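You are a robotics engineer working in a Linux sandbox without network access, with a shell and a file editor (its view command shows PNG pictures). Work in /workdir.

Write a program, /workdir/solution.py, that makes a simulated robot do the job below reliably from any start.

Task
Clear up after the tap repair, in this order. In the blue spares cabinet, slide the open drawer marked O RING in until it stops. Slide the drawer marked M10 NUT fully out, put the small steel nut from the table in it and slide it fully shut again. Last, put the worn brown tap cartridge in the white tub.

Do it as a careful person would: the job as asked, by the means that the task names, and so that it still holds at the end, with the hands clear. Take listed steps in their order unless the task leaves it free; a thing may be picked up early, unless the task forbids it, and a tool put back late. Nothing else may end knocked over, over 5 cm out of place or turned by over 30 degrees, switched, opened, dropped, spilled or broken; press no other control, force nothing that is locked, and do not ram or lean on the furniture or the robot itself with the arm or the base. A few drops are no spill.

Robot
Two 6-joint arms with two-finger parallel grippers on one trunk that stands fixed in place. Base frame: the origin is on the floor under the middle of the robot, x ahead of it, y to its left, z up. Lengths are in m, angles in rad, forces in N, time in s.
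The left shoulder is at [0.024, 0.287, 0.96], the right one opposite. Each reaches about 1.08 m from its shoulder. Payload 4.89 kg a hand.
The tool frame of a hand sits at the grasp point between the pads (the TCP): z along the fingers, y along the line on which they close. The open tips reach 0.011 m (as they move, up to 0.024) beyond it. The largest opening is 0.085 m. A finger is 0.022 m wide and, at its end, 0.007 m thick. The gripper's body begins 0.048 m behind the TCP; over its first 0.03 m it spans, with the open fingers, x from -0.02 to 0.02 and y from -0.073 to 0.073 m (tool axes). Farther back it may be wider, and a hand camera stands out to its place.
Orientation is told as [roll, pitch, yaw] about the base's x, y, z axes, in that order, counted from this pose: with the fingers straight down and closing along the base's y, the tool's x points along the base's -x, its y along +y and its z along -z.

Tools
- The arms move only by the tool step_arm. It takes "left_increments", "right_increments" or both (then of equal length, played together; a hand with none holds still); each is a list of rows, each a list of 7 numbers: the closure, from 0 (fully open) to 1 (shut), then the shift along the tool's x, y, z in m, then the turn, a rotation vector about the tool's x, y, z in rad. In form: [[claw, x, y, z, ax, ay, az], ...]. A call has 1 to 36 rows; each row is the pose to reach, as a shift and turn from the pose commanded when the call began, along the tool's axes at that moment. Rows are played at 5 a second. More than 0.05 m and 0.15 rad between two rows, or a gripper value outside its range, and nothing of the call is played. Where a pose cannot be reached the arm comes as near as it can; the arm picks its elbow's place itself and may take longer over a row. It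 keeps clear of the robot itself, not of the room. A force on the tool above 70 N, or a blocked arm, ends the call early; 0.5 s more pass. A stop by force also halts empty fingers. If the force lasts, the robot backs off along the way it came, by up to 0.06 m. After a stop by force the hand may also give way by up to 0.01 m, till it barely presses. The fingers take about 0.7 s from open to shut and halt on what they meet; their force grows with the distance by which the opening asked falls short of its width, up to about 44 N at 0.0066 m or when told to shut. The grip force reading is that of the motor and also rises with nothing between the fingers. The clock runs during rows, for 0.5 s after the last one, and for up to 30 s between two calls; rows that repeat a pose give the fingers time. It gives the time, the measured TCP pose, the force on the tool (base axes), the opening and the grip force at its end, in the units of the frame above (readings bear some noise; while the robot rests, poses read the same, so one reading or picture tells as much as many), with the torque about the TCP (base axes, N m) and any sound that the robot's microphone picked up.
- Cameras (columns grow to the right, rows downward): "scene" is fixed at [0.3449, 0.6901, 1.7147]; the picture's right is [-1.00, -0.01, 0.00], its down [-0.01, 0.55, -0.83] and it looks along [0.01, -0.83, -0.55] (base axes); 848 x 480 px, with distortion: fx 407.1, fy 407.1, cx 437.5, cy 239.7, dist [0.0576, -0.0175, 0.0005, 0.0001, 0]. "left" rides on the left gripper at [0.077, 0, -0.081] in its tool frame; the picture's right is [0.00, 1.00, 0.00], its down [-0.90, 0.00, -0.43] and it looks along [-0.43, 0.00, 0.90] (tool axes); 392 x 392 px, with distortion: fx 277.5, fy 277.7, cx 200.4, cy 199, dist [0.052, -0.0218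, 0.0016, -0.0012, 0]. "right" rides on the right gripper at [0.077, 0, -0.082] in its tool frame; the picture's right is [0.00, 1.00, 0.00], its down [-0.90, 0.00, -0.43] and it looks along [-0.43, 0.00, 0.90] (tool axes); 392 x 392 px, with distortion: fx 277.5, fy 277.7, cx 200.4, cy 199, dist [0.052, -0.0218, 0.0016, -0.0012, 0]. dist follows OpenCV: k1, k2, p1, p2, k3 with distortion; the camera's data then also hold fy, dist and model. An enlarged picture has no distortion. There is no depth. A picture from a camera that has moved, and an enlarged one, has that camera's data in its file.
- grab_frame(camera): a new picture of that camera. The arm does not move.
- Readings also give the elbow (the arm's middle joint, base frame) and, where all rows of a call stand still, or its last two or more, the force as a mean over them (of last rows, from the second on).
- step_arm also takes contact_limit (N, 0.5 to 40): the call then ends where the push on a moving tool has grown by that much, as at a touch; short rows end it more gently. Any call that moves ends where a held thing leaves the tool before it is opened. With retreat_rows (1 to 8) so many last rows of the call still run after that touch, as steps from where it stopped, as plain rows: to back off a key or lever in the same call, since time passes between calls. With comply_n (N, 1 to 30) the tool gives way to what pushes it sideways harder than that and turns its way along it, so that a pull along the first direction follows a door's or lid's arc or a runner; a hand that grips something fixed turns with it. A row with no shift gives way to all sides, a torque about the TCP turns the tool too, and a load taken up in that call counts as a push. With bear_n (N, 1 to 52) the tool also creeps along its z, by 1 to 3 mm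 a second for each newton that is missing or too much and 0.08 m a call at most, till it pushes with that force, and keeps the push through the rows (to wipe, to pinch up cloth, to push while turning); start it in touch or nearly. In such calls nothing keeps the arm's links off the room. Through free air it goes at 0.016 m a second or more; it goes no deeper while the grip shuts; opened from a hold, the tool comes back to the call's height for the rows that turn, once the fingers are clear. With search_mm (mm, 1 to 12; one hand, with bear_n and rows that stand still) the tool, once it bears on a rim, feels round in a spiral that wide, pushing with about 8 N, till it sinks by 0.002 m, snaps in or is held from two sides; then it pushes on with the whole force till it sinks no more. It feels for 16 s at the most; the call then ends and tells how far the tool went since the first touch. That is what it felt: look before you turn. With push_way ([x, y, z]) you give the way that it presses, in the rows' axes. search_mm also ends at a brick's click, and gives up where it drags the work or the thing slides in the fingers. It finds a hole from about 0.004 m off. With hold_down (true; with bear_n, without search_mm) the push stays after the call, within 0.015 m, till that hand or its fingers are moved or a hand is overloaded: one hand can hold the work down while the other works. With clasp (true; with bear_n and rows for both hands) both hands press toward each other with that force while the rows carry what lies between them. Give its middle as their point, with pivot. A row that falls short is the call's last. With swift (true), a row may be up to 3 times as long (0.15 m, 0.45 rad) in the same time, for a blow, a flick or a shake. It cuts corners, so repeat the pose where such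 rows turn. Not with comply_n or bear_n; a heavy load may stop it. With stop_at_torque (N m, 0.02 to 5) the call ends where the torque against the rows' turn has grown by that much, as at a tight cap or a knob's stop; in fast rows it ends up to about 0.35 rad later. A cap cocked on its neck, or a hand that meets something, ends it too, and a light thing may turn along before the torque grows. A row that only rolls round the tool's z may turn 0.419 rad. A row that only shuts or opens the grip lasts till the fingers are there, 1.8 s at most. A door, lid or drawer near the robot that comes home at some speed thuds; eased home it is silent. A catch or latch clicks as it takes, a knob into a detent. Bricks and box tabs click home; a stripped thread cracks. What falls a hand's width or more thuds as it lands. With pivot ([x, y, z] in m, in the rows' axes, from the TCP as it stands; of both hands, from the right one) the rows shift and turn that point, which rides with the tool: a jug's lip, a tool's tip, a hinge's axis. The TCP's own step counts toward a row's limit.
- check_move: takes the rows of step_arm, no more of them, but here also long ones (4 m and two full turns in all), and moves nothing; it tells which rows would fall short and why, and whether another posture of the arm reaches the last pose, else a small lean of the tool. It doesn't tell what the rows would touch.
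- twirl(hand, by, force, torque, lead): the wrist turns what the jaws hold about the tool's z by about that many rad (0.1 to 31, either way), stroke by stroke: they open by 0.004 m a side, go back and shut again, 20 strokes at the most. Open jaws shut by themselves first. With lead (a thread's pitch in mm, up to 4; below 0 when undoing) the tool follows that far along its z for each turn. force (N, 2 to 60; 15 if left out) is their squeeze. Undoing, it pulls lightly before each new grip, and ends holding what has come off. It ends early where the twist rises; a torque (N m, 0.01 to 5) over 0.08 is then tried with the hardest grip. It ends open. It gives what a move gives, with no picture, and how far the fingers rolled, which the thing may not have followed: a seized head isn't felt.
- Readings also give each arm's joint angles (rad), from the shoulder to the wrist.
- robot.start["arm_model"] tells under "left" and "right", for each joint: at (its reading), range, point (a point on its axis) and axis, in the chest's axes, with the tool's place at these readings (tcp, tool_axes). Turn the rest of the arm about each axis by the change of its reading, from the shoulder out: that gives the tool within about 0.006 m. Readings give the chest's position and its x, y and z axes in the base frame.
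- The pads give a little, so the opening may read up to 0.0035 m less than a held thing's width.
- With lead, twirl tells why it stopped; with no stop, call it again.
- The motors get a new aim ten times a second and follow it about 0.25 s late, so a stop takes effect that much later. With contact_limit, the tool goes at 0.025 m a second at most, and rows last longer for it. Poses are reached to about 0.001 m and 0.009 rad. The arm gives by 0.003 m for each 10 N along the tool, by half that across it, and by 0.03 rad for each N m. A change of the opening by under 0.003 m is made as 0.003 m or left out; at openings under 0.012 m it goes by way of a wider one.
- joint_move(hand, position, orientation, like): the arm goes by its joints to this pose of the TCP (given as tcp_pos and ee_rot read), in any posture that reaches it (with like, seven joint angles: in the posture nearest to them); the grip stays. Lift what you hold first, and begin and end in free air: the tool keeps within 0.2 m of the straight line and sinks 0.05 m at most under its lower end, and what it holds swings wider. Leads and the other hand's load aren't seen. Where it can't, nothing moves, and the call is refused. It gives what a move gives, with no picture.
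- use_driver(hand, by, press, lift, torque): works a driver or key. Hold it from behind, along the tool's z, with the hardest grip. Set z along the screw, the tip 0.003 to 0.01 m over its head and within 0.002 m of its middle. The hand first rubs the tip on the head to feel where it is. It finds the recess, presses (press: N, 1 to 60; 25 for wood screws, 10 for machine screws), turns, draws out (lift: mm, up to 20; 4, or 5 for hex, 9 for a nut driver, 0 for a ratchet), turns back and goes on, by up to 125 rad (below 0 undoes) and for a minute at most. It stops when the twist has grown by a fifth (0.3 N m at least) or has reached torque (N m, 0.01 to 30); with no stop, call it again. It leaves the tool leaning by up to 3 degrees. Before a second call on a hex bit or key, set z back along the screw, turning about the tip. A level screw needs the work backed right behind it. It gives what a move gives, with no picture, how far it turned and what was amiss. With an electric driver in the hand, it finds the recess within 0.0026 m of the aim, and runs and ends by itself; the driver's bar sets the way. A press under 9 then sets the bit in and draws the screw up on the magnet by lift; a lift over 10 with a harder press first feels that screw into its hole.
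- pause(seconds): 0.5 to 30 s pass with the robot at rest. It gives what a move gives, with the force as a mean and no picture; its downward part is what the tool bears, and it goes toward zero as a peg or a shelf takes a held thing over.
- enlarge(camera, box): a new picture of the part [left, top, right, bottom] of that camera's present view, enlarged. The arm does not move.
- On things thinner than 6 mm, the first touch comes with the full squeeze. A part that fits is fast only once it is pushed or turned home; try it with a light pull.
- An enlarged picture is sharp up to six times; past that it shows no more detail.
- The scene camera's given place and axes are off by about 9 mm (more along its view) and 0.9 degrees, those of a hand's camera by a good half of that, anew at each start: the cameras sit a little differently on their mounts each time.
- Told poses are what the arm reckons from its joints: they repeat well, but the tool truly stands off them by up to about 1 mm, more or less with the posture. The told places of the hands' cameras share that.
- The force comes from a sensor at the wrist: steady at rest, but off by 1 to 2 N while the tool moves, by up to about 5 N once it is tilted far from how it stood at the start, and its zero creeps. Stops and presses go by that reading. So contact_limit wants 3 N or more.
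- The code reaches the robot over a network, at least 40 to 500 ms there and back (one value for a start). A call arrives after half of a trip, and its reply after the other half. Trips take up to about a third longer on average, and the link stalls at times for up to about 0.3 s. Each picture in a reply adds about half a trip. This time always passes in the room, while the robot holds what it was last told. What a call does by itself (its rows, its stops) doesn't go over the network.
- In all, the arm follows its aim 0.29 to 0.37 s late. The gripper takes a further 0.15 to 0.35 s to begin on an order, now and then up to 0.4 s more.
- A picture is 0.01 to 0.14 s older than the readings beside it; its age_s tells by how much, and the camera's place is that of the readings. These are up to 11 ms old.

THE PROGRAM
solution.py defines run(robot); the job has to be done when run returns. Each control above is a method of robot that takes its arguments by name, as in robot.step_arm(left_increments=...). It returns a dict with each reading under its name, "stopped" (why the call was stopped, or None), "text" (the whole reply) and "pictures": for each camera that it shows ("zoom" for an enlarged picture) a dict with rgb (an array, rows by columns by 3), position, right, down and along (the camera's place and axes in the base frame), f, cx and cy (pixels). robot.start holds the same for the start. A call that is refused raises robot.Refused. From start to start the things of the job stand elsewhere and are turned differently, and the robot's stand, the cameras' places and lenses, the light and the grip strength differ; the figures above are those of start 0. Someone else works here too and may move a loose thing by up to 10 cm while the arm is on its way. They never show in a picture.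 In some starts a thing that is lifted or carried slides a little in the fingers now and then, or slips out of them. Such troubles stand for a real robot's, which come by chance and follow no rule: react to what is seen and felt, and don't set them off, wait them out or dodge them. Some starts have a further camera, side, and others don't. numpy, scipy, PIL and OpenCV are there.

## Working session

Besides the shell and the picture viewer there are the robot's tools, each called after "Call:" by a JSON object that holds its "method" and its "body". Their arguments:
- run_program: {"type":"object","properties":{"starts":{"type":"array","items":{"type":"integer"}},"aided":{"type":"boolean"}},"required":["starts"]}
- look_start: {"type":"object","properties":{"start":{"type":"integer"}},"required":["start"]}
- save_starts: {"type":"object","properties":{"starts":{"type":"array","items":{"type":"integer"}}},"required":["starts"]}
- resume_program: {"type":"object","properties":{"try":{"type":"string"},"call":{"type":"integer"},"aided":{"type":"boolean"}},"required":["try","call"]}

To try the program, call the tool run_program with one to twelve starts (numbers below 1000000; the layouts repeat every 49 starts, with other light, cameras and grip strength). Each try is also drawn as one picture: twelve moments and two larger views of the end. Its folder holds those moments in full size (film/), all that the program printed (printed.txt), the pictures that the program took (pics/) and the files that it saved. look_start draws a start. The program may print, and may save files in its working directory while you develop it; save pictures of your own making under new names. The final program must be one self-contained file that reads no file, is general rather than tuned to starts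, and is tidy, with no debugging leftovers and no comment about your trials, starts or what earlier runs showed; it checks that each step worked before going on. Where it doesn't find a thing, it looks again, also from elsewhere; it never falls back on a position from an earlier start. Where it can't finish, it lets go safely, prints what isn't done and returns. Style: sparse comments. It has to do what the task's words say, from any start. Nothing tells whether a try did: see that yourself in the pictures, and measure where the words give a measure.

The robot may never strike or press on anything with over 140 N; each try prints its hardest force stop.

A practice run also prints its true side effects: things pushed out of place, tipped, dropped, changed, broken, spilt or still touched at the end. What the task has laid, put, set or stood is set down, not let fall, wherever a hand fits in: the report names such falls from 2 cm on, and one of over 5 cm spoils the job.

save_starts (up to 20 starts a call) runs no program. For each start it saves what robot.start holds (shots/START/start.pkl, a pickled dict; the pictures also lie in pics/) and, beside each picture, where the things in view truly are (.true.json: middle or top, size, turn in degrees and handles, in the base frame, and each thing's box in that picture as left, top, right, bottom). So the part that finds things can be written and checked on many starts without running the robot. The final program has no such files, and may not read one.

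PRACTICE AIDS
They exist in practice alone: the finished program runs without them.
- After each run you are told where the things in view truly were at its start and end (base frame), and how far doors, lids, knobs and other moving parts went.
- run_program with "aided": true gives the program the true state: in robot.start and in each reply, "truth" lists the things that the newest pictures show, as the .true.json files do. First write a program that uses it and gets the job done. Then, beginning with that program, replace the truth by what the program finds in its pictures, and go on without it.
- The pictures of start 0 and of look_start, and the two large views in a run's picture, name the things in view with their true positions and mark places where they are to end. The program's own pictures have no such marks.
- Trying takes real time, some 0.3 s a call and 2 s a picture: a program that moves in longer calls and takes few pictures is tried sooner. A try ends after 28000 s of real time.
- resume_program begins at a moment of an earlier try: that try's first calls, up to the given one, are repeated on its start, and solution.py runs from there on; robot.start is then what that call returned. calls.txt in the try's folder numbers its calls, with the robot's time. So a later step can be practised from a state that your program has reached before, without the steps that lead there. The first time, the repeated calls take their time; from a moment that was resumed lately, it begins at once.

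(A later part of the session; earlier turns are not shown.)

```bash
cd /workdir; ls; ls runs; cat kin.py util.py; cat src/vis0.py src/vis1.py
```

```text
cal006.pkl
kin.py
labels.npz
mont.py
pics
runs
shots
show.py
solution.py
src
start0
summ.py
t1.py
t2.py
t3.py
t4.py
t5.py
t6.py
util.py
v
002_start1
005_start0
006_start1
006_start11
006_start14
006_start17
006_start18
006_start2
006_start3
006_start31
006_start4
006_start40
006_start43
006_start5
import numpy as np, pickle
from scipy.spatial.transform import Rotation as Rot
R0=np.diag([-1.,1,-1])
def ori(pitch=0,yaw=0,roll=0):
    return Rot.from_euler('z',yaw,degrees=True).as_matrix()@Rot.from_euler('y',-pitch,degrees=True).as_matrix()@R0@Rot.from_euler('z',roll,degrees=True).as_matrix()
class K:
    def __init__(s,m):
        k=[0,1,3,4,5,6]
        s.at=np.array(m['at'])[k]; s.rng=np.array(m['range'])[k]; s.pt=np.array(m['point'])[k]+[0,0,0.96]; s.ax=np.array(m['axis'])[k]; s.ax/=np.linalg.norm(s.ax,axis=1)[:,None]
        s.tcp=np.array(m['tcp'])+[0,0,0.96]; s.R=np.array(m['tool_axes']).T
    def fk(s,q):
        R=np.eye(3);t=np.zeros(3);P=[];A=[]
        for p,r,a in zip(s.pt,Rot.from_rotvec(s.ax*(q-s.at)[:,None]).as_matrix(),s.ax):
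            P.append(R@p+t);A.append(R@a); t=t+R@(p-r@p); R=R@r
        return R@s.tcp+t,R@s.R,np.array(P),np.array(A)
    def ik(s,p,R,q):
        for _ in range(60):
            t,Rt,P,A=s.fk(q); e=np.r_[p-t,Rot.from_matrix(R@Rt.T).as_rotvec()]
            if np.abs(e).max()<2e-4: return q
            J=np.vstack([np.cross(A,t-P).T,A.T]); d=np.linalg.solve(J.T@J+1e-4*np.eye(6),J.T@e)
            q=np.clip(q+d*min(1,0.3/np.abs(d).max()),s.rng[:,0],s.rng[:,1])
        return None
if __name__=='__main__':
    np.set_printoptions(precision=2,suppress=True)
    d=pickle.load(open('shots/1/start.pkl','rb'))
    for side in ('right','left'):
        k=K(d['arm_model'][side])
        for dx,dy in ((0,0),(-0.05,-0.05),(-0.05,0.05),(0.05,0.05),(0.25,-0.05),(0.25,0),(0.25,0.05)):
            o=np.array([dx,dy,0]); print(side,dx,dy)
            for n,p,R in (('O shut',[0.535,0.15,1.133],ori(55)),('O pre',[0.36,0.15,1.133],ori(55)),('M shut',[0.535,0.02,1.224],ori(55)),('M back',[0.36,0.02,1.224],ori(55)),('put0',[0.476,0.02,1.227],ori(0)),('put0up',[0.476,0.02,1.32],ori(0)),('put20',[0.505,0.02,1.227],ori(22)),('put20up',[0.47,0.02,1.32],ori(22)),('nutfar',[0.45,0.2,0.905],ori(0)),('nutnear',[0.25,0.1,0.905],ori(0)),('tub',[0.39,-0.11,0.905],ori(0))):
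                print('   ',n,k.ik(np.array(p)+o,R,k.at))
import numpy as np, cv2, json, pickle
def load(path):
    d=json.load(open(path[:-4]+'.json')); d={k:(np.array(v) if isinstance(v,list) else v) for k,v in d.items()}
    d['rgb']=cv2.imread(path)[:,:,::-1].copy(); return d
def ray(p,u,v):
    K=np.array([[p['f'],0,p['cx']],[0,p.get('fy',p['f']),p['cy']],[0,0,1]])
    n=cv2.undistortPoints(np.array([[[u,v]]],float),K,np.array(p.get('dist',np.zeros(5)),float))[0,0]
    return n[0]*p['right']+n[1]*p['down']+p['along']
def hit(p,u,v,ax,val):
    d=ray(p,u,v); return p['position']+d*(val-p['position'][ax])/d[ax]
def proj(p,X):
    R=np.array([p['right'],p['down'],p['along']]); c=(np.atleast_2d(X)-p['position'])@R.T
    K=np.array([[p['f'],0,p['cx']],[0,p.get('fy',p['f']),p['cy']],[0,0,1]])
    return cv2.projectPoints(c,np.zeros(3),np.zeros(3),K,np.array(p.get('dist',np.zeros(5)),float))[0][:,0]
import cv2
import numpy as np
from scipy.optimize import least_squares
from scipy.spatial.transform import Rotation
X, Y, Z = np.eye(3)
FRONT = np.array([0.124, 0.082]); PITCH = np.array([0.130, 0.091])
def turn(v): return Rotation.from_rotvec(v).as_matrix()

class View:
    def __init__(self, picture, tool, lens=np.zeros(6)):
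        self.rgb = picture["rgb"]
        self.tool = tool
        self.told = np.array(picture["position"], float)
        self.told_axes = np.array([picture[k] for k in ("right", "down", "along")], float).T
        self.focal = np.array([picture["f"], picture.get("fy", picture["f"])])
        self.centre = np.array([picture["cx"], picture["cy"]])
        self.dist = np.array(picture.get("dist", np.zeros(5)), float)
        self.correct(lens)

    def correct(self, lens):
        R = self.tool[1]
        self.eye = self.told + R @ lens[:3]
        self.axes = turn(R @ lens[3:]) @ self.told_axes

    def project(self, points):
        c = (points - self.eye) @ self.axes
        x, y = np.moveaxis(np.clip(c[..., :2] / np.maximum(c[..., 2:], 1e-4), -1.5, 1.5), -1, 0)
        k1, k2, p1, p2 = self.dist[:4]
        r = x * x + y * y
        k = 1 + k1 * r + k2 * r * r
        bent = [x * k + 2 * p1 * x * y + p2 * (r + 2 * x * x), y * k + 2 * p2 * x * y + p1 * (r + 2 * y * y)]
        return np.stack(bent, -1) * self.focal + self.centre

    def flatten(self, centre, right, down, size, step):
        u, v = (np.arange(-round(s / step / 2), round(s / step / 2) + 1) * step for s in size)
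        points = centre + u[None, :, None] * right + v[:, None, None] * down
        where = self.project(points).astype(np.float32)
        image = cv2.remap(self.rgb, where, None, cv2.INTER_CUBIC, borderMode=cv2.BORDER_REPLICATE)
        seen = cv2.remap(np.ones(self.rgb.shape[:2],np.uint8), where, None, cv2.INTER_NEAREST)
        return image.astype(np.float32), seen > 0, points

def find_fronts(view, centre, size, yaw=0.0):
    R = turn(Z * yaw); step = 0.001
    image, seen, points = view.flatten(centre, -R[:, 1], -Z, size, step)
    red = cv2.GaussianBlur(image[..., 0], (0, 0), 0.8) * seen
    white = cv2.blur(cv2.dilate(red, np.ones((25, 25), np.uint8)), (25, 25))
    rim = cv2.dilate((~np.pad(seen[1:-1,1:-1],1)).astype(np.uint8), np.ones((5, 5), np.uint8))
    found = []
    for level in (0.55, 0.68, 0.8):
        mask = cv2.morphologyEx((red > level * white).astype(np.uint8), cv2.MORPH_OPEN, np.ones((3, 3), np.uint8))
        for contour in cv2.findContours(mask, cv2.RETR_LIST, cv2.CHAIN_APPROX_NONE)[0]:
            if len(contour) < 150 or rim[contour[:, 0, 1], contour[:, 0, 0]].any():
                continue
            (u, v), sides, _ = cv2.minAreaRect(contour)
            w, h = max(sides) + 1, min(sides) + 1
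            x,y,bw,bh=cv2.boundingRect(contour)
            if abs(w / h * FRONT[1] / FRONT[0] - 1) > 0.08 or bw<bh or cv2.contourArea(cv2.convexHull(contour)) < 0.93 * w * h or cv2.contourArea(contour)<0.8*w*h:
                continue
            p = points[0, 0] - step * (u * R[:, 1] + v * Z)
            if all(np.linalg.norm(p - q) > 0.02 for q, *_ in found):
                found.append((p, w * step, h*step, level))
    return found
from vis0 import *
TABLE=0.88
def ring(points): 
    points=np.array(points,float); return list(zip(points, np.roll(points, -1, 0)))
def hexagon(r): return ring([(r*np.cos(a), r*np.sin(a)) for a in np.arange(6)*np.pi/3])
def rounded(w,h,r):
    arc=np.linspace(0,np.pi/2,4)
    return ring([(sx*(w/2-r)+r*np.cos(a+k*np.pi/2), sy*(h/2-r)+r*np.sin(a+k*np.pi/2)) for k,(sx,sy) in enumerate(((1,1),(-1,1),(-1,-1),(1,-1))) for a in arc])
def lathe(profile): return ring(profile+[(x,-y) for x,y in profile[::-1]])
NUT=hexagon(0.006)+hexagon(0.0029)
CART=lathe([(-0.039,0.0035),(-0.013,0.0035),(-0.013,0.0065),(-0.004,0.0105),(0.004,0.0105),(0.004,0.009),(0.028,0.009),(0.028,0.0056),(0.039,0.0056)])
TUB=rounded(0.156,0.142,0.025)

def edges(image, seen, blur):
    smooth = cv2.GaussianBlur(np.sqrt(np.maximum(image,1)), (0, 0), blur)
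    gx, gy = (cv2.Sobel(smooth, cv2.CV_32F, *d) for d in ((1, 0), (0, 1)))
    power = (gx * gx + gy * gy).sum(2)
    noise = np.median(power[seen]) if seen.any() else 1.0
    way = np.dstack([(gx * gx - gy * gy).sum(2), 2 * (gx * gy).sum(2)]) / (power + 4 * noise + 1e-6)[..., None]
    return way * seen[..., None], power / (noise+1e-6) * seen

def match(way, step, outline, angles):
    half = int(np.linalg.norm(outline, axis=2).max() / step) + 2
    best = np.full(way.shape[:2], -1, np.float32); which = np.zeros_like(best)
    for angle in angles:
        R = turn(Z * angle)[:2, :2]
        kernel = np.zeros((2 * half + 1, 2 * half + 1, 2), np.float32); total = 0
        for a, b in np.array(outline) @ R.T / step:
            n = max(1, round(2*np.linalg.norm(b - a)))
            u, v = np.round(a + (b - a) * ((np.arange(n) + 0.5) / n)[:, None] + half).astype(int).T
            double = 2 * np.arctan2(*(b - a)[::-1])
            np.add.at(kernel, (v, u), (-np.cos(double), -np.sin(double))); total += n
        score = sum(cv2.filter2D(way[..., k], -1, kernel[..., k] / total, borderType=cv2.BORDER_CONSTANT) for k in (0, 1))
        which[score > best] = angle; best = np.maximum(best, score)
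    return best, which
def peaks(score, n, radius):
    score=score.copy(); out=[]
    for _ in range(n):
        _,top,_,at=cv2.minMaxLoc(score); out.append((top,at)); cv2.circle(score,at,int(radius),-1,-1)
    return out
def disc(r0,r1,step):
    h=int(r1/step)+1; r=np.hypot(*np.mgrid[-h:h+1,-h:h+1])*step; k=((r>=r0)&(r<=r1)).astype(np.float32); return k/k.sum()
```

```bash
cd /workdir; cat solution.py; cat t2.py; cat t6.py; cat show.py mont.py summ.py
```

```text
import numpy as np, pickle
from scipy.spatial.transform import Rotation as Rot
R0=np.diag([-1.,1,-1])
def pose(r,s): return np.array(r[s+'_tcp_pos']), Rot.from_euler('xyz',r[s+'_ee_rot']).as_matrix()@R0
def ori(pitch=0,yaw=0,roll=0):
    return Rot.from_euler('z',yaw,degrees=True).as_matrix()@Rot.from_euler('y',-pitch,degrees=True).as_matrix()@R0@Rot.from_euler('z',roll,degrees=True).as_matrix()
def run(robot):
    LOG=[]; T={t['name']:t for t in robot.start['truth']}
    st={'r':robot.start,'c':0.0}
    def keep(tag,r):
        for t in r.get('truth',[]):
            if 'centre' in t: T[t['name']]=t
        LOG.append(dict(tag=tag,pose=pose(st['r'],'left'),pic=list(r['pictures'].values())[0],truth=dict(T),gap=st['r']['left_finger_gap'],keys=list(r)))
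    def snap(tag): keep(tag,robot.grab_frame(camera='left'))
    def zoom(tag,X,half):
        p=LOG[[i for i,l in enumerate(LOG) if not l['tag'].startswith('z')][-1]]['pic']
        c=np.array([p['right'],p['down'],p['along']])@(np.array(X)-p['position']); u=p['cx']+p['f']*c[0]/c[2]; v=p['cy']+p['f']*c[1]/c[2]; h=max(33,half*p['f']/c[2])
        try: keep('z'+tag,robot.enlarge(camera='left',box=[float(u-h),float(v-h),float(u+h),float(v+h)]))
        except robot.Refused as e: print('refused',e)
    def move(s,p,R,step=0.04,claw=None,**kw):
        if claw is not None: st['c']=claw
        p0,Rc=pose(st['r'],s)
        d=Rc.T@(np.array(p)-p0); w=Rot.from_matrix(Rc.T@R).as_rotvec()
        n=int(max(1,np.ceil(np.linalg.norm(d)/step),np.ceil(np.linalg.norm(w)/0.12)))
        rows=[[st['c'] if s=='left' else 0,*(d*k/n),*(w*k/n)] for k in list(range(1,n+1))+[n]]
        rows=[[float(x) for x in r] for r in rows]
        st['r']=robot.step_arm(**{s+'_increments':rows},**kw)
        q,Q=pose(st['r'],s)
        if st['r']['stopped'] or np.linalg.norm(q-p)>0.004: print(s,p,q,st['r']['stopped'],st['r']['text'].split('chest axes')[-1])
    o=np.array(T['O ring drawer']['handles'][0]); m=o+[0.12,-0.13,0.091]; face=m[0]+0.015
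    move('right',[0.27,-0.33,1.45],ori())
    move('left',[0.28,0.10,1.33],ori(60)); snap('cab0')
    for i,(dx,dy,z,R) in enumerate([(-0.2,0.02,1.30,ori(75,-20,60)),(-0.2,0.10,1.30,ori(75,0,-60)),(-0.2,0.07,1.36,ori(40,0,0)),(-0.2,0.0,1.27,ori(80,10,0))]):
        move('left',[face+dx,m[1]+dy,z],R); snap(f'cab{i+1}')
    move('left',[face-0.22,o[1],1.25],ori(55),claw=0.3)
    move('left',o+[-0.06,0,0],ori(55))
    move('left',o+[-0.012,0,0.008],ori(55),step=0.02)
    move('left',o+[-0.012,0,0.008],ori(55),claw=1)
    move('left',o+[0.108,0,0.008],ori(55),step=0.01)
    move('left',o+[0.108,0,0.008],ori(55),claw=0.3)
    move('left',o+[0.05,0,0.008],ori(55))
    move('left',m+[-0.07,0,0.008],ori(55))
    move('left',m+[-0.012,0,0.008],ori(55),step=0.02)
    move('left',m+[-0.012,0,0.008],ori(55),claw=1)
    move('left',m+[-0.132,0,0.008],ori(55),step=0.01)
    move('left',m+[-0.132,0,0.008],ori(55),claw=0.3)
    move('left',m+[-0.19,0,0.008],ori(55),claw=0.3)
    move('left',m+[-0.22,0.02,0.10],ori(30),claw=0)
    move('left',[face-0.11,m[1],1.335],ori(18 if face<0.7 else 30)); snap('drawer'); zoom('drawer',[face-0.05,m[1],1.203],0.07)
    move('left',[face-0.24,m[1]+0.05,1.33],ori(10))
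    for i,dy in enumerate((0.22,0.07,-0.08)):
        move('left',[face-0.24,m[1]+dy,1.12],ori(0)); snap(f'tab{i}')
        if i==1:
            zoom('nutfar',T['steel nut']['centre'],0.03); zoom('cartfar',T['worn tap cartridge']['centre'],0.07)
    for name,tag,half in (('steel nut','nut',0.03),('worn tap cartridge','cart',0.07)):
        n=np.array(T[name]['centre']); lean=25 if n[0]>face-0.21 else 0; R=ori(lean,0)
        move('left',[face-0.26,n[1],1.02],R,claw=0.55)
        move('left',n-R[:,2]*0.1,R); snap(tag); zoom(tag,n,half)
        move('left',[face-0.26,n[1],1.02],R)
    keep('side',robot.grab_frame(camera='scene'))
    pickle.dump(LOG,open('log.pkl','wb'))
import sys; sys.path.insert(0,'src')
from vis0 import *
from show import logs
np.set_printoptions(precision=4,suppress=True,linewidth=150)
L=logs('006'); 
import pickle
OUT={}
for s,log in L.items():
    V=[View(l['pic'],l['pose']) for l in log if l['tag'].startswith('cab')]
    o=np.array(log[0]['truth']['O ring drawer']['handles'][0]); m=o+[0.12,-0.13,0.091]; org=m+[0.015,0,0.016]
    f=find_fronts(V[0],V[0].eye+X*0.45,(0.7,0.7))
    d=np.median([0.45*FRONT[0]/w for p,w,*_ in f])
    obs=[];sz=[]
    for i,v in enumerate(V):
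        for p,w,h,lv in find_fronts(v,org+[0,0.13,0.045],(0.72,0.44)):
            if abs(w-FRONT[0])<0.007 and abs(h-FRONT[1])<0.006:
                cell=np.round((p-org)[1:]/PITCH); obs.append((i,cell,v.project(p))); sz.append((w,h))
    def res(x):
        for v in V: v.correct(x[4:])
        r=[V[i].project(x[:3]+turn(Z*x[3])@np.r_[0,c*PITCH])-px for i,c,px in obs]
        return np.r_[np.ravel(r),x[4:7]/0.004*0.3,x[7:]/0.007*0.3]
    r=least_squares(res,np.r_[org,np.zeros(7)],loss='soft_l1',f_scale=0.4,x_scale=0.001)
    print(s,len(f),'d err %.4f'%(V[0].told[0]+d-org[0]),np.bincount([o[0] for o in obs]),(r.x[:3]-org)*1000,'yaw %.2f'%np.degrees(r.x[3]),(r.x[4:7]*1000).round(1),np.degrees(r.x[7:]).round(2),'rms %.2f'%np.sqrt(np.mean(r.fun**2)),np.median(sz,0))
    OUT[s]=r.x
pickle.dump(OUT,open('cal006.pkl','wb'))
import sys; sys.path.insert(0,'src')
from vis1 import *
from show import logs
import pickle,time
np.set_printoptions(precision=1,suppress=True,linewidth=150)
L=logs('006'); C=pickle.load(open('cal006.pkl','rb'))
def fm(v,pts):
    m=np.ones((392,392),np.uint8)
    cv2.fillPoly(m,[np.array([(0,290),(70,225),(135,225),(135,320),(110,392),(0,392)]),np.array([(392,290),(325,225),(260,225),(260,320),(285,392),(392,392)])],0)
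    return cv2.remap(m,v.project(pts).astype(np.float32),None,cv2.INTER_NEAREST)>0
def redness(im):
    sm=cv2.GaussianBlur(im,(0,0),1.0).clip(0,255)+8; return np.log(sm[...,0]/sm[...,2])
BR=[(-0.04,0.004),(-0.014,0.004),(-0.014,0.007),(-0.004,0.012),(0.005,0.012)]; BO=[(0.005,0.0095),(0.028,0.0095),(0.028,0.006),(0.04,0.006)]
def cart(im,seen,st,angles):
    red=redness(im); k=int(0.04/st)|1
    base=(cv2.medianBlur((red*80+80).clip(0,255).astype(np.uint8),k)-80.)/80
    red=(np.clip(red-base,-0.3,0.9)*seen).astype(np.float32)
    h=int(0.05/st); best=np.full(red.shape,-1,np.float32); wh=np.zeros_like(best)
    for a in angles:
        R=turn(Z*a)[:2,:2]; T=np.zeros((2*h+1,2*h+1),np.float32); M=T.copy()
        P=lambda prof: [np.round((np.array(prof+[(x,-y) for x,y in prof[::-1]])@R.T/st+h)*16).astype(np.int32)]
        cv2.fillPoly(T,P(BO),-0.25,shift=4); cv2.fillPoly(T,P(BR),1,shift=4); cv2.fillPoly(M,P([(-0.047,0.018),(0.044,0.018)]),1,shift=4)
        T=cv2.GaussianBlur(T,(0,0),1.0); T=(T-T[M>0].mean())*M; T/=np.linalg.norm(T); n=M.sum()
        f=lambda i,k: cv2.filter2D(i,-1,k,borderType=cv2.BORDER_CONSTANT)
        sc=f(red,T)/np.sqrt(np.maximum(f(red*red,M)-f(red,M)**2/n,0)+n*0.12**2)
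        wh[sc>best]=a; best=np.maximum(best,sc)
    return best,wh
def spots(im,seen,st):
    sm=np.log(im.clip(0,255)+8); out=[]
    def hess(ch,s):
        g=cv2.GaussianBlur(ch,(0,0),s); xx,yy,xy=(cv2.Sobel(g,cv2.CV_32F,*d) for d in((2,0),(0,2),(1,1)))
        m=(xx+yy)/2; r=np.hypot((xx-yy)/2,xy); return m-r, np.abs(m)+r
    for ch,s in ((sm.mean(2),2.5),(sm[...,0]-sm[...,2],3.5),(sm.mean(2)+sm[...,0]-sm[...,2],3.0)):
        lo,hi=hess(ch,s); nz=np.median(hi[seen])
        o=cv2.filter2D(hi*seen,-1,disc(0.012,0.02,st))/np.maximum(cv2.filter2D(seen.astype(np.float32),-1,disc(0.012,0.02,st)),0.2)
        out.append((lo/(o+2*nz)*(cv2.erode(seen.astype(np.uint8),np.ones((9,9),np.uint8),borderValue=0))).astype(np.float32))
    return out
for s,log in L.items():
    x=C[s]; g={l['tag']:View(l['pic'],l['pose'],x[4:]) for l in log if l['tag']!='side'}; TT={l['tag']:l['truth'] for l in log}
    line=f'{s:2d}'
    for tag in ('zcartfar','zcart'):
        c=np.array(TT[tag]['worn tap cartridge']['centre']); st=0.0006
        im,seen,pts=g[tag].flatten(c,X,Y,(0.13,0.13),st); sc,an=cart(im,seen,st,np.radians(np.arange(0,360,3)))
        (a,at),(b,_)=peaks(sc,2,0.03/st); line+=f' {tag} {a:.2f}/{b:.2f} {(pts[at[::-1]]-c)[:2]*1000} {(np.degrees(an[at[::-1]])-TT[tag]["worn tap cartridge"]["yaw"]+90)%360-90:.0f}'
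    print(line)
    for tag in ('tab0','tab1','tab2'):
        v=g[tag]; T=TT[tag]; line='     '+tag
        ctr=np.array([x[0]-0.15,v.eye[1],0.885]); st=0.001
        c=np.array(T['steel nut']['centre'])
        im,seen,pts=v.flatten(ctr,X,Y,(0.36,0.6),st); seen&=fm(v,pts)
        i=np.unravel_index(np.linalg.norm(pts-c,axis=2).argmin(),seen.shape)
        if seen[i]:
          for sc in spots(im,seen,st):
            pk=peaks(sc,3,0.015/st); line+=' | '+' '.join(f"{a:.1f}{'*' if np.linalg.norm((pts[at[::-1]]-c)[:2])<0.008 else ''}" for a,at in pk)
        ctr[2]=0.891; st=0.002; c=np.array(T['worn tap cartridge']['centre'])
        im,seen,pts=v.flatten(ctr,X,Y,(0.40,0.6),st); seen&=fm(v,pts); sc,an=cart(im,seen,st,np.radians(np.arange(0,360,10)))
        pk=peaks(sc,2,0.04/st); line+=' | cart '+' '.join(f"{a:.2f}{'*' if np.linalg.norm((pts[at[::-1]]-c)[:2])<0.008 else ''}" for a,at in pk)
        print(line)
import sys,pickle,glob
from mont import mont
def logs(run): return {int(f.split('start')[1].split('/')[0]):pickle.load(open(f,'rb')) for f in sorted(glob.glob(f'runs/{run}_start*/log.pkl'))}
if __name__=='__main__':
    L=logs(sys.argv[1]); ims=[];lab=[]
    for s in (sorted(L) if sys.argv[2]=='all' else map(int,sys.argv[2].split(','))):
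        for l in L[s]:
            if l['tag'] in sys.argv[3].split(','): ims.append(l['pic']['rgb'][:,:,::-1].copy()); lab.append(f"{s} {l['tag']}")
    mont(ims,int(sys.argv[4]),sys.argv[6] if len(sys.argv)>6 else 'v/a.png',float(sys.argv[5]),lab)
import sys, cv2, numpy as np
def mont(files, cols, out, scale=1.0, labels=None):
    ims=[cv2.imread(f) if isinstance(f,str) else f for f in files]
    ims=[cv2.resize(i,None,fx=scale,fy=scale,interpolation=cv2.INTER_AREA if scale<1 else cv2.INTER_CUBIC) if i is not None else np.zeros((10,10,3),np.uint8) for i in ims]
    h=max(i.shape[0] for i in ims); w=max(i.shape[1] for i in ims)
    rows=(len(ims)+cols-1)//cols
    M=np.zeros((rows*h,cols*w,3),np.uint8)
    for k,i in enumerate(ims):
        r,c=divmod(k,cols); M[r*h:r*h+i.shape[0],c*w:c*w+i.shape[1]]=i
        if labels: cv2.putText(M,str(labels[k]),(c*w+3,r*h+16),0,0.55,(0,255,255),2)
    cv2.imwrite(out,M)
if __name__=='__main__':
    mont(sys.argv[4:],int(sys.argv[2]),sys.argv[1],float(sys.argv[3]),[f.split('/')[-1][:-4] if 'shots' not in f else f.split('/')[1] for f in sys.argv[4:]])
import pickle, json, glob, numpy as np
for s in range(49):
    d=pickle.load(open(f'shots/{s}/start.pkl','rb'))
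    T={}
    for f in glob.glob(f'shots/{s}/pics/*.true.json'):
        for t in json.load(open(f))['things']: T[t['name']]=t
    def g(n):
        t=T.get(n)
        if not t: return n+' ??'
        if 'centre' not in t: return str(t)
        if 'handles' in t: return f"{n[:3]} {t['centre']} ax{t['axis'][:2]} {t['now']}/{t['shut_open'][1]}"
        return f"{n[:3]} {t['centre']} y{t['yaw']:.0f} {t['size']}"
    print(s, d['left_tcp_pos'], d['right_tcp_pos'], len(T))
    print('   ',g('O ring drawer'),g('M10 nut drawer'))
    print('   ',g('steel nut'),g('worn tap cartridge'),g('food tub'))
    others=[n for n in T if not n.endswith('drawer') and n not in('steel nut','worn tap cartridge','food tub')]
    if others: print('   ',others)
```

```bash
cd /workdir; python3 summ.py | grep -v "^    O r" | cut -c1-230; python3 show.py 006 1,17,14 tab0,tab1,tab2,drawer 4 1.0 v/a.png
```

```text
0 [0.3263, 0.2103, 1.4714] [0.5125, -0.2817, 1.2292] 16
    ste [0.3, 0.164, 0.882] y166 [0.012, 0.012, 0.005] wor [0.367, 0.086, 0.891] y-77 [0.078, 0.02, 0.022] foo [0.309, -0.097, 0.912] y-176 [0.156, 0.142, 0.065]
1 [0.3144, 0.2281, 1.4715] [0.5119, -0.2823, 1.2296] 16
    ste [0.299, 0.144, 0.882] y-71 [0.012, 0.012, 0.005] wor [0.464, 0.136, 0.891] y-163 [0.078, 0.02, 0.022] foo [0.426, -0.088, 0.912] y102 [0.156, 0.142, 0.065]
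    ['M10 nut']
2 [0.3436, 0.1782, 1.4714] [0.3515, -0.1651, 1.4712] 16
    ste [0.447, 0.081, 0.882] y83 [0.012, 0.012, 0.005] wor [0.315, 0.005, 0.891] y-32 [0.078, 0.02, 0.022] foo [0.399, -0.142, 0.912] y0 [0.156, 0.142, 0.065]
    ['cold tap cartridge', 'spray rose']
3 [0.332, 0.1999, 1.4716] [0.5124, -0.2822, 1.2291] 16
    ste [0.308, 0.28, 0.882] y109 [0.012, 0.012, 0.005] wor [0.464, 0.113, 0.891] y-50 [0.078, 0.02, 0.022] foo [0.366, -0.058, 0.912] y-62 [0.156, 0.142, 0.065]
    ['M10 nut', 'rinse jet']
4 [0.3264, 0.2103, 1.4719] [0.3691, -0.1185, 1.4715] 15
    ste [0.33, 0.232, 0.882] y-68 [0.012, 0.012, 0.005] wor [0.254, -0.028, 0.891] y-93 [0.078, 0.02, 0.022] foo [0.387, -0.089, 0.912] y9 [0.156, 0.142, 0.065]
    ['spray rose']
5 [0.3406, 0.1852, 1.4716] [0.5131, -0.2817, 1.229] 16
    ste [0.367, 0.173, 0.882] y-107 [0.012, 0.012, 0.005] wor [0.273, 0.063, 0.891] y13 [0.078, 0.02, 0.022] foo [0.268, -0.094, 0.912] y52 [0.156, 0.142, 0.065]
    ['cold tap cartridge']
6 [0.3234, 0.2146, 1.4715] [0.3668, -0.1266, 1.4715] 15
    ste [0.314, 0.119, 0.882] y148 [0.012, 0.012, 0.005] wor [0.408, 0.087, 0.891] y80 [0.078, 0.02, 0.022] foo [0.401, -0.07, 0.912] y172 [0.156, 0.142, 0.065]
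    ['spray rose']
7 [0.3492, 0.1701, 1.4722] [0.5125, -0.2816, 1.2297] 15
    ste [0.294, 0.091, 0.882] y-151 [0.012, 0.012, 0.005] wor [0.392, 0.113, 0.891] y-177 [0.078, 0.02, 0.022] foo [0.371, -0.102, 0.912] y37 [0.156, 0.142, 0.065]
    ['wall plug']
8 [0.3151, 0.227, 1.4714] [0.5124, -0.2813, 1.2293] 16
    ste [0.361, 0.177, 0.882] y-147 [0.012, 0.012, 0.005] wor [0.317, 0.105, 0.891] y61 [0.078, 0.02, 0.022] foo [0.44, -0.06, 0.912] y-90 [0.156, 0.142, 0.065]
    ['table foot', 'M10 nut']
9 [0.3314, 0.2014, 1.4723] [0.3695, -0.1186, 1.4716] 15
    ste [0.407, 0.16, 0.882] y-36 [0.012, 0.012, 0.005] wor [0.348, 0.093, 0.891] y107 [0.078, 0.02, 0.022] foo [0.385, -0.075, 0.912] y153 [0.156, 0.142, 0.065]
    ['spray rose']
10 [0.3455, 0.1769, 1.4715] [0.3683, -0.1193, 1.472] 16
    ste [0.372, 0.12, 0.882] y176 [0.012, 0.012, 0.005] wor [0.429, 0.019, 0.891] y122 [0.078, 0.02, 0.022] foo [0.336, -0.155, 0.912] y-160 [0.156, 0.142, 0.065]
    ['cold tap cartridge', 'spray rose']
11 [0.3121, 0.2307, 1.4719] [0.5126, -0.2821, 1.2302] 16
    ste [0.433, 0.185, 0.882] y-167 [0.012, 0.012, 0.005] wor [0.278, 0.127, 0.891] y-140 [0.078, 0.02, 0.022] foo [0.364, -0.023, 0.912] y17 [0.156, 0.142, 0.065]
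12 [0.3373, 0.1912, 1.4719] [0.5127, -0.2823, 1.2296] 16
    ste [0.379, 0.073, 0.882] y76 [0.012, 0.012, 0.005] wor [0.419, 0.173, 0.891] y98 [0.078, 0.02, 0.022] foo [0.341, -0.048, 0.912] y1 [0.156, 0.142, 0.065]
    ['M10 nut']
13 [0.3549, 0.1564, 1.4719] [0.3614, -0.1413, 1.4716] 16
    ste [0.308, 0.172, 0.882] y119 [0.012, 0.012, 0.005] wor [0.335, 0.02, 0.891] y-167 [0.078, 0.02, 0.022] foo [0.441, -0.144, 0.912] y-108 [0.156, 0.142, 0.065]
14 [0.3098, 0.2338, 1.472] [0.3719, -0.1113, 1.4709] 15
    ste [0.41, -0.022, 0.882] y93 [0.012, 0.012, 0.005] wor [0.285, 0.109, 0.891] y-83 [0.078, 0.02, 0.022] foo [0.293, -0.029, 0.912] y169 [0.156, 0.142, 0.065]
    ['spray rose']
15 [0.3345, 0.197, 1.4717] [0.5128, -0.2818, 1.2295] 16
    ste [0.377, 0.078, 0.882] y72 [0.012, 0.012, 0.005] wor [0.206, 0.137, 0.891] y40 [0.078, 0.02, 0.022] foo [0.34, -0.059, 0.912] y95 [0.156, 0.142, 0.065]
    ['cold tap cartridge']
16 [0.3309, 0.2021, 1.4719] [0.5125, -0.2819, 1.2296] 16
    ste [0.39, 0.102, 0.882] y-54 [0.012, 0.012, 0.005] wor [0.289, 0.055, 0.891] y3 [0.078, 0.02, 0.022] foo [0.333, -0.076, 0.912] y-18 [0.156, 0.142, 0.065]
17 [0.3436, 0.179, 1.4715] [0.3612, -0.1398, 1.4719] 16
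    ste [0.487, 0.034, 0.882] y87 [0.012, 0.012, 0.005] wor [0.418, 0.013, 0.891] y-179 [0.078, 0.02, 0.022] foo [0.398, -0.086, 0.912] y2 [0.156, 0.142, 0.065]
    ['13 A fuse', 'cold tap cartridge']
18 [0.3349, 0.1967, 1.4718] [0.5123, -0.282, 1.2291] 16
    ste [0.193, 0.037, 0.882] y177 [0.012, 0.012, 0.005] wor [0.256, 0.206, 0.891] y37 [0.078, 0.02, 0.022] foo [0.312, -0.062, 0.912] y-3 [0.156, 0.142, 0.065]
    ['cold tap cartridge']
19 [0.3373, 0.1919, 1.4714] [0.513, -0.282, 1.2293] 16
    ste [0.284, -0.009, 0.882] y-10 [0.012, 0.012, 0.005] wor [0.34, 0.149, 0.891] y-20 [0.078, 0.02, 0.022] foo [0.393, -0.001, 0.912] y8 [0.156, 0.142, 0.065]
    ['cold tap cartridge']
20 [0.3176, 0.2223, 1.4716] [0.5125, -0.2822, 1.2297] 16
    ste [0.442, 0.083, 0.882] y126 [0.012, 0.012, 0.005] wor [0.266, 0.064, 0.891] y19 [0.078, 0.02, 0.022] foo [0.39, -0.06, 0.912] y-90 [0.156, 0.142, 0.065]
    ['wall plug', '13 A fuse']
21 [0.3151, 0.227, 1.4715] [0.37, -0.1169, 1.4714] 15
    ste [0.426, 0.083, 0.882] y67 [0.012, 0.012, 0.005] wor [0.344, 0.122, 0.891] y-103 [0.078, 0.02, 0.022] foo [0.315, -0.104, 0.912] y-151 [0.156, 0.142, 0.065]
    ['spray rose']
22 [0.3171, 0.2232, 1.472] [0.5128, -0.2819, 1.2293] 16
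    ste [0.322, 0.225, 0.882] y5 [0.012, 0.012, 0.005] wor [0.493, 0.195, 0.891] y151 [0.078, 0.02, 0.022] foo [0.388, -0.036, 0.912] y-109 [0.156, 0.142, 0.065]
    ['table foot', 'M10 nut']
23 [0.3431, 0.1806, 1.4716] [0.3493, -0.1692, 1.4714] 15
    ste [0.267, -0.009, 0.882] y79 [0.012, 0.012, 0.005] wor [0.201, 0.003, 0.891] y-119 [0.078, 0.02, 0.022] foo [0.264, -0.143, 0.912] y87 [0.156, 0.142, 0.065]
    ['cold tap cartridge']
24 [0.3431, 0.1819, 1.4715] [0.5127, -0.2815, 1.2302] 16
    ste [0.358, 0.131, 0.882] y87 [0.012, 0.012, 0.005] wor [0.305, 0.22, 0.891] y-165 [0.078, 0.02, 0.022] foo [0.39, -0.11, 0.912] y-90 [0.156, 0.142, 0.065]
25 [0.3457, 0.177, 1.4721] [0.5129, -0.282, 1.2294] 16
    ste [0.437, 0.104, 0.882] y74 [0.012, 0.012, 0.005] wor [0.318, -0.014, 0.891] y-141 [0.078, 0.02, 0.022] foo [0.45, -0.057, 0.912] y93 [0.156, 0.142, 0.065]
    ['table foot', 'M10 nut']
26 [0.3345, 0.1966, 1.4721] [0.3711, -0.1116, 1.4713] 16
    ste [0.312, 0.221, 0.882] y-123 [0.012, 0.012, 0.005] wor [0.336, 0.128, 0.891] y161 [0.078, 0.02, 0.022] foo [0.436, -0.056, 0.912] y175 [0.156, 0.142, 0.065]
    ['O ring seal']
27 [0.3108, 0.2321, 1.4718] [0.5127, -0.2821, 1.229] 16
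    ste [0.327, 0.226, 0.882] y-143 [0.012, 0.012, 0.005] wor [0.34, 0.089, 0.891] y-21 [0.078, 0.02, 0.022] foo [0.374, -0.054, 0.912] y34 [0.156, 0.142, 0.065]
28 [0.3456, 0.1761, 1.4718] [0.513, -0.2819, 1.2301] 16
    ste [0.206, 0.128, 0.882] y22 [0.012, 0.012, 0.005] wor [0.326, 0.111, 0.891] y-42 [0.078, 0.02, 0.022] foo [0.332, -0.093, 0.912] y-150 [0.156, 0.142, 0.065]
    ['rinse jet', 'cold tap cartridge']
29 [0.35, 0.1674, 1.4719] [0.5129, -0.282, 1.2294] 15
    ste [0.41, 0.123, 0.882] y15 [0.012, 0.012, 0.005] wor [0.265, 0.07, 0.891] y-147 [0.078, 0.02, 0.022] foo [0.38, -0.076, 0.912] y-148 [0.156, 0.142, 0.065]
    ['table foot']
30 [0.3385, 0.1907, 1.472] [0.5123, -0.2819, 1.2293] 16
    ste [0.293, 0.182, 0.882] y-4 [0.012, 0.012, 0.005] wor [0.218, 0.07, 0.891] y-47 [0.078, 0.02, 0.022] foo [0.28, -0.1, 0.912] y-52 [0.156, 0.142, 0.065]
    ['cold tap cartridge']
31 [0.3601, 0.1445, 1.4716] [0.3491, -0.1691, 1.471] 16
    ste [0.339, -0.121, 0.882] y-137 [0.012, 0.012, 0.005] wor [0.445, 0.066, 0.891] y66 [0.078, 0.02, 0.022] foo [0.46, -0.142, 0.912] y-87 [0.156, 0.142, 0.065]
    ['O ring seal']
32 [0.3114, 0.2321, 1.4722] [0.5126, -0.282, 1.2296] 16
    ste [0.264, 0.137, 0.882] y-38 [0.012, 0.012, 0.005] wor [0.268, -0.022, 0.891] y119 [0.078, 0.02, 0.022] foo [0.39, -0.06, 0.912] y-90 [0.156, 0.142, 0.065]
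    ['M10 nut', 'rinse jet']
33 [0.3416, 0.1838, 1.4716] [0.3628, -0.137, 1.4723] 16
    ste [0.378, 0.2, 0.882] y8 [0.012, 0.012, 0.005] wor [0.472, 0.037, 0.891] y-160 [0.078, 0.02, 0.022] foo [0.4, -0.107, 0.912] y-2 [0.156, 0.142, 0.065]
    ['O ring seal']
34 [0.3292, 0.2054, 1.4916] [0.3614, -0.1409, 1.4721] 15
    ste [0.445, 0.099, 0.882] y158 [0.012, 0.012, 0.005] wor [0.267, 0.026, 0.891] y66 [0.078, 0.02, 0.022] foo [0.395, -0.093, 0.912] y171 [0.156, 0.142, 0.065]
    ['spray rose']
35 [0.3299, 0.2049, 1.4718] [0.5129, -0.2821, 1.2296] 16
    ste [0.279, 0.181, 0.882] y144 [0.012, 0.012, 0.005] wor [0.265, 0.225, 0.891] y13 [0.078, 0.02, 0.022] foo [0.305, -0.082, 0.912] y-174 [0.156, 0.142, 0.065]
36 [0.2942, 0.2532, 1.4716] [0.5125, -0.282, 1.2294] 16
    ste [0.355, 0.088, 0.882] y-64 [0.012, 0.012, 0.005] wor [0.439, 0.141, 0.891] y117 [0.078, 0.02, 0.022] foo [0.333, -0.054, 0.912] y-84 [0.156, 0.142, 0.065]
37 [0.3547, 0.1587, 1.4714] [0.5125, -0.2823, 1.229] 16
    steel nut ?? wor [0.313, 0.167, 0.891] y128 [0.078, 0.02, 0.022] foo [0.382, -0.147, 0.912] y-80 [0.156, 0.142, 0.065]
    ['cold tap cartridge']
38 [0.3217, 0.2172, 1.4721] [0.5127, -0.2821, 1.2296] 16
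    ste [0.273, 0.125, 0.882] y149 [0.012, 0.012, 0.005] wor [0.284, 0.211, 0.891] y15 [0.078, 0.02, 0.022] foo [0.365, -0.045, 0.912] y168 [0.156, 0.142, 0.065]
    ['M10 nut']
39 [0.3072, 0.2372, 1.4715] [0.5126, -0.2819, 1.229] 16
    ste [0.317, 0.203, 0.882] y-169 [0.012, 0.012, 0.005] wor [0.261, 0.122, 0.891] y-19 [0.078, 0.02, 0.022] foo [0.311, -0.036, 0.912] y81 [0.156, 0.142, 0.065]
    ['rinse jet', 'fibre washer']
40 [0.3649, 0.1313, 1.471] [0.3569, -0.1516, 1.4719] 5
    ste [0.682, 0.111, 0.882] y-157 [0.012, 0.012, 0.005] wor [0.678, 0.011, 0.891] y-165 [0.078, 0.02, 0.022] foo [0.604, -0.138, 0.912] y176 [0.156, 0.142, 0.065]
41 [0.3481, 0.1708, 1.4719] [0.5127, -0.2812, 1.2298] 15
    ste [0.405, 0.008, 0.882] y-34 [0.012, 0.012, 0.005] wor [0.28, 0.072, 0.891] y70 [0.078, 0.02, 0.022] foo [0.37, -0.108, 0.912] y104 [0.156, 0.142, 0.065]
    ['table foot']
42 [0.3275, 0.2075, 1.4716] [0.358, -0.1493, 1.4719] 15
    ste [0.401, 0.1, 0.882] y-158 [0.012, 0.012, 0.005] wor [0.307, 0.167, 0.891] y-151 [0.078, 0.02, 0.022] foo [0.316, -0.027, 0.912] y9 [0.156, 0.142, 0.065]
    ['spray rose']
43 [0.3681, 0.123, 1.4714] [0.344, -0.1795, 1.4717] 5
    ste [0.62, -0.051, 0.882] y178 [0.012, 0.012, 0.005] wor [0.533, -0.042, 0.891] y-12 [0.078, 0.02, 0.022] foo [0.64, -0.16, 0.912] y-90 [0.156, 0.142, 0.065]
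44 [0.3365, 0.1932, 1.4719] [0.5128, -0.2824, 1.2295] 14
    ste [0.377, 0.004, 0.882] y-49 [0.012, 0.012, 0.005] wor [0.361, 0.11, 0.891] y-104 [0.078, 0.02, 0.022] foo [0.34, -0.11, 0.912] y-90 [0.156, 0.142, 0.065]
    ['spray rose', 'table foot']
45 [0.3613, 0.1428, 1.4716] [0.3704, -0.1158, 1.4717] 16
    ste [0.292, 0.094, 0.882] y31 [0.012, 0.012, 0.005] wor [0.262, 0.021, 0.891] y79 [0.078, 0.02, 0.022] foo [0.372, -0.08, 0.912] y-95 [0.156, 0.142, 0.065]
    ['cold tap cartridge', 'spray rose']
46 [0.3342, 0.1975, 1.4718] [0.3692, -0.1191, 1.4714] 16
    ste [0.459, 0.157, 0.882] y75 [0.012, 0.012, 0.005] wor [0.365, 0.069, 0.891] y13 [0.078, 0.02, 0.022] foo [0.377, -0.084, 0.912] y59 [0.156, 0.142, 0.065]
    ['O ring seal']
47 [0.2924, 0.2553, 1.4719] [0.5129, -0.2818, 1.2295] 16
    ste [0.258, 0.243, 0.882] y-40 [0.012, 0.012, 0.005] wor [0.404, 0.16, 0.891] y178 [0.078, 0.02, 0.022] foo [0.297, 0.027, 0.912] y-13 [0.156, 0.142, 0.065]
    ['M10 nut', 'rinse jet']
48 [0.3365, 0.1931, 1.4717] [0.3639, -0.135, 1.4716] 16
    ste [0.337, 0.089, 0.882] y116 [0.012, 0.012, 0.005] wor [0.401, 0.005, 0.891] y135 [0.078, 0.02, 0.022] foo [0.262, -0.087, 0.912] y102 [0.156, 0.142, 0.065]
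    ['cold tap cartridge', 'spray rose']
```

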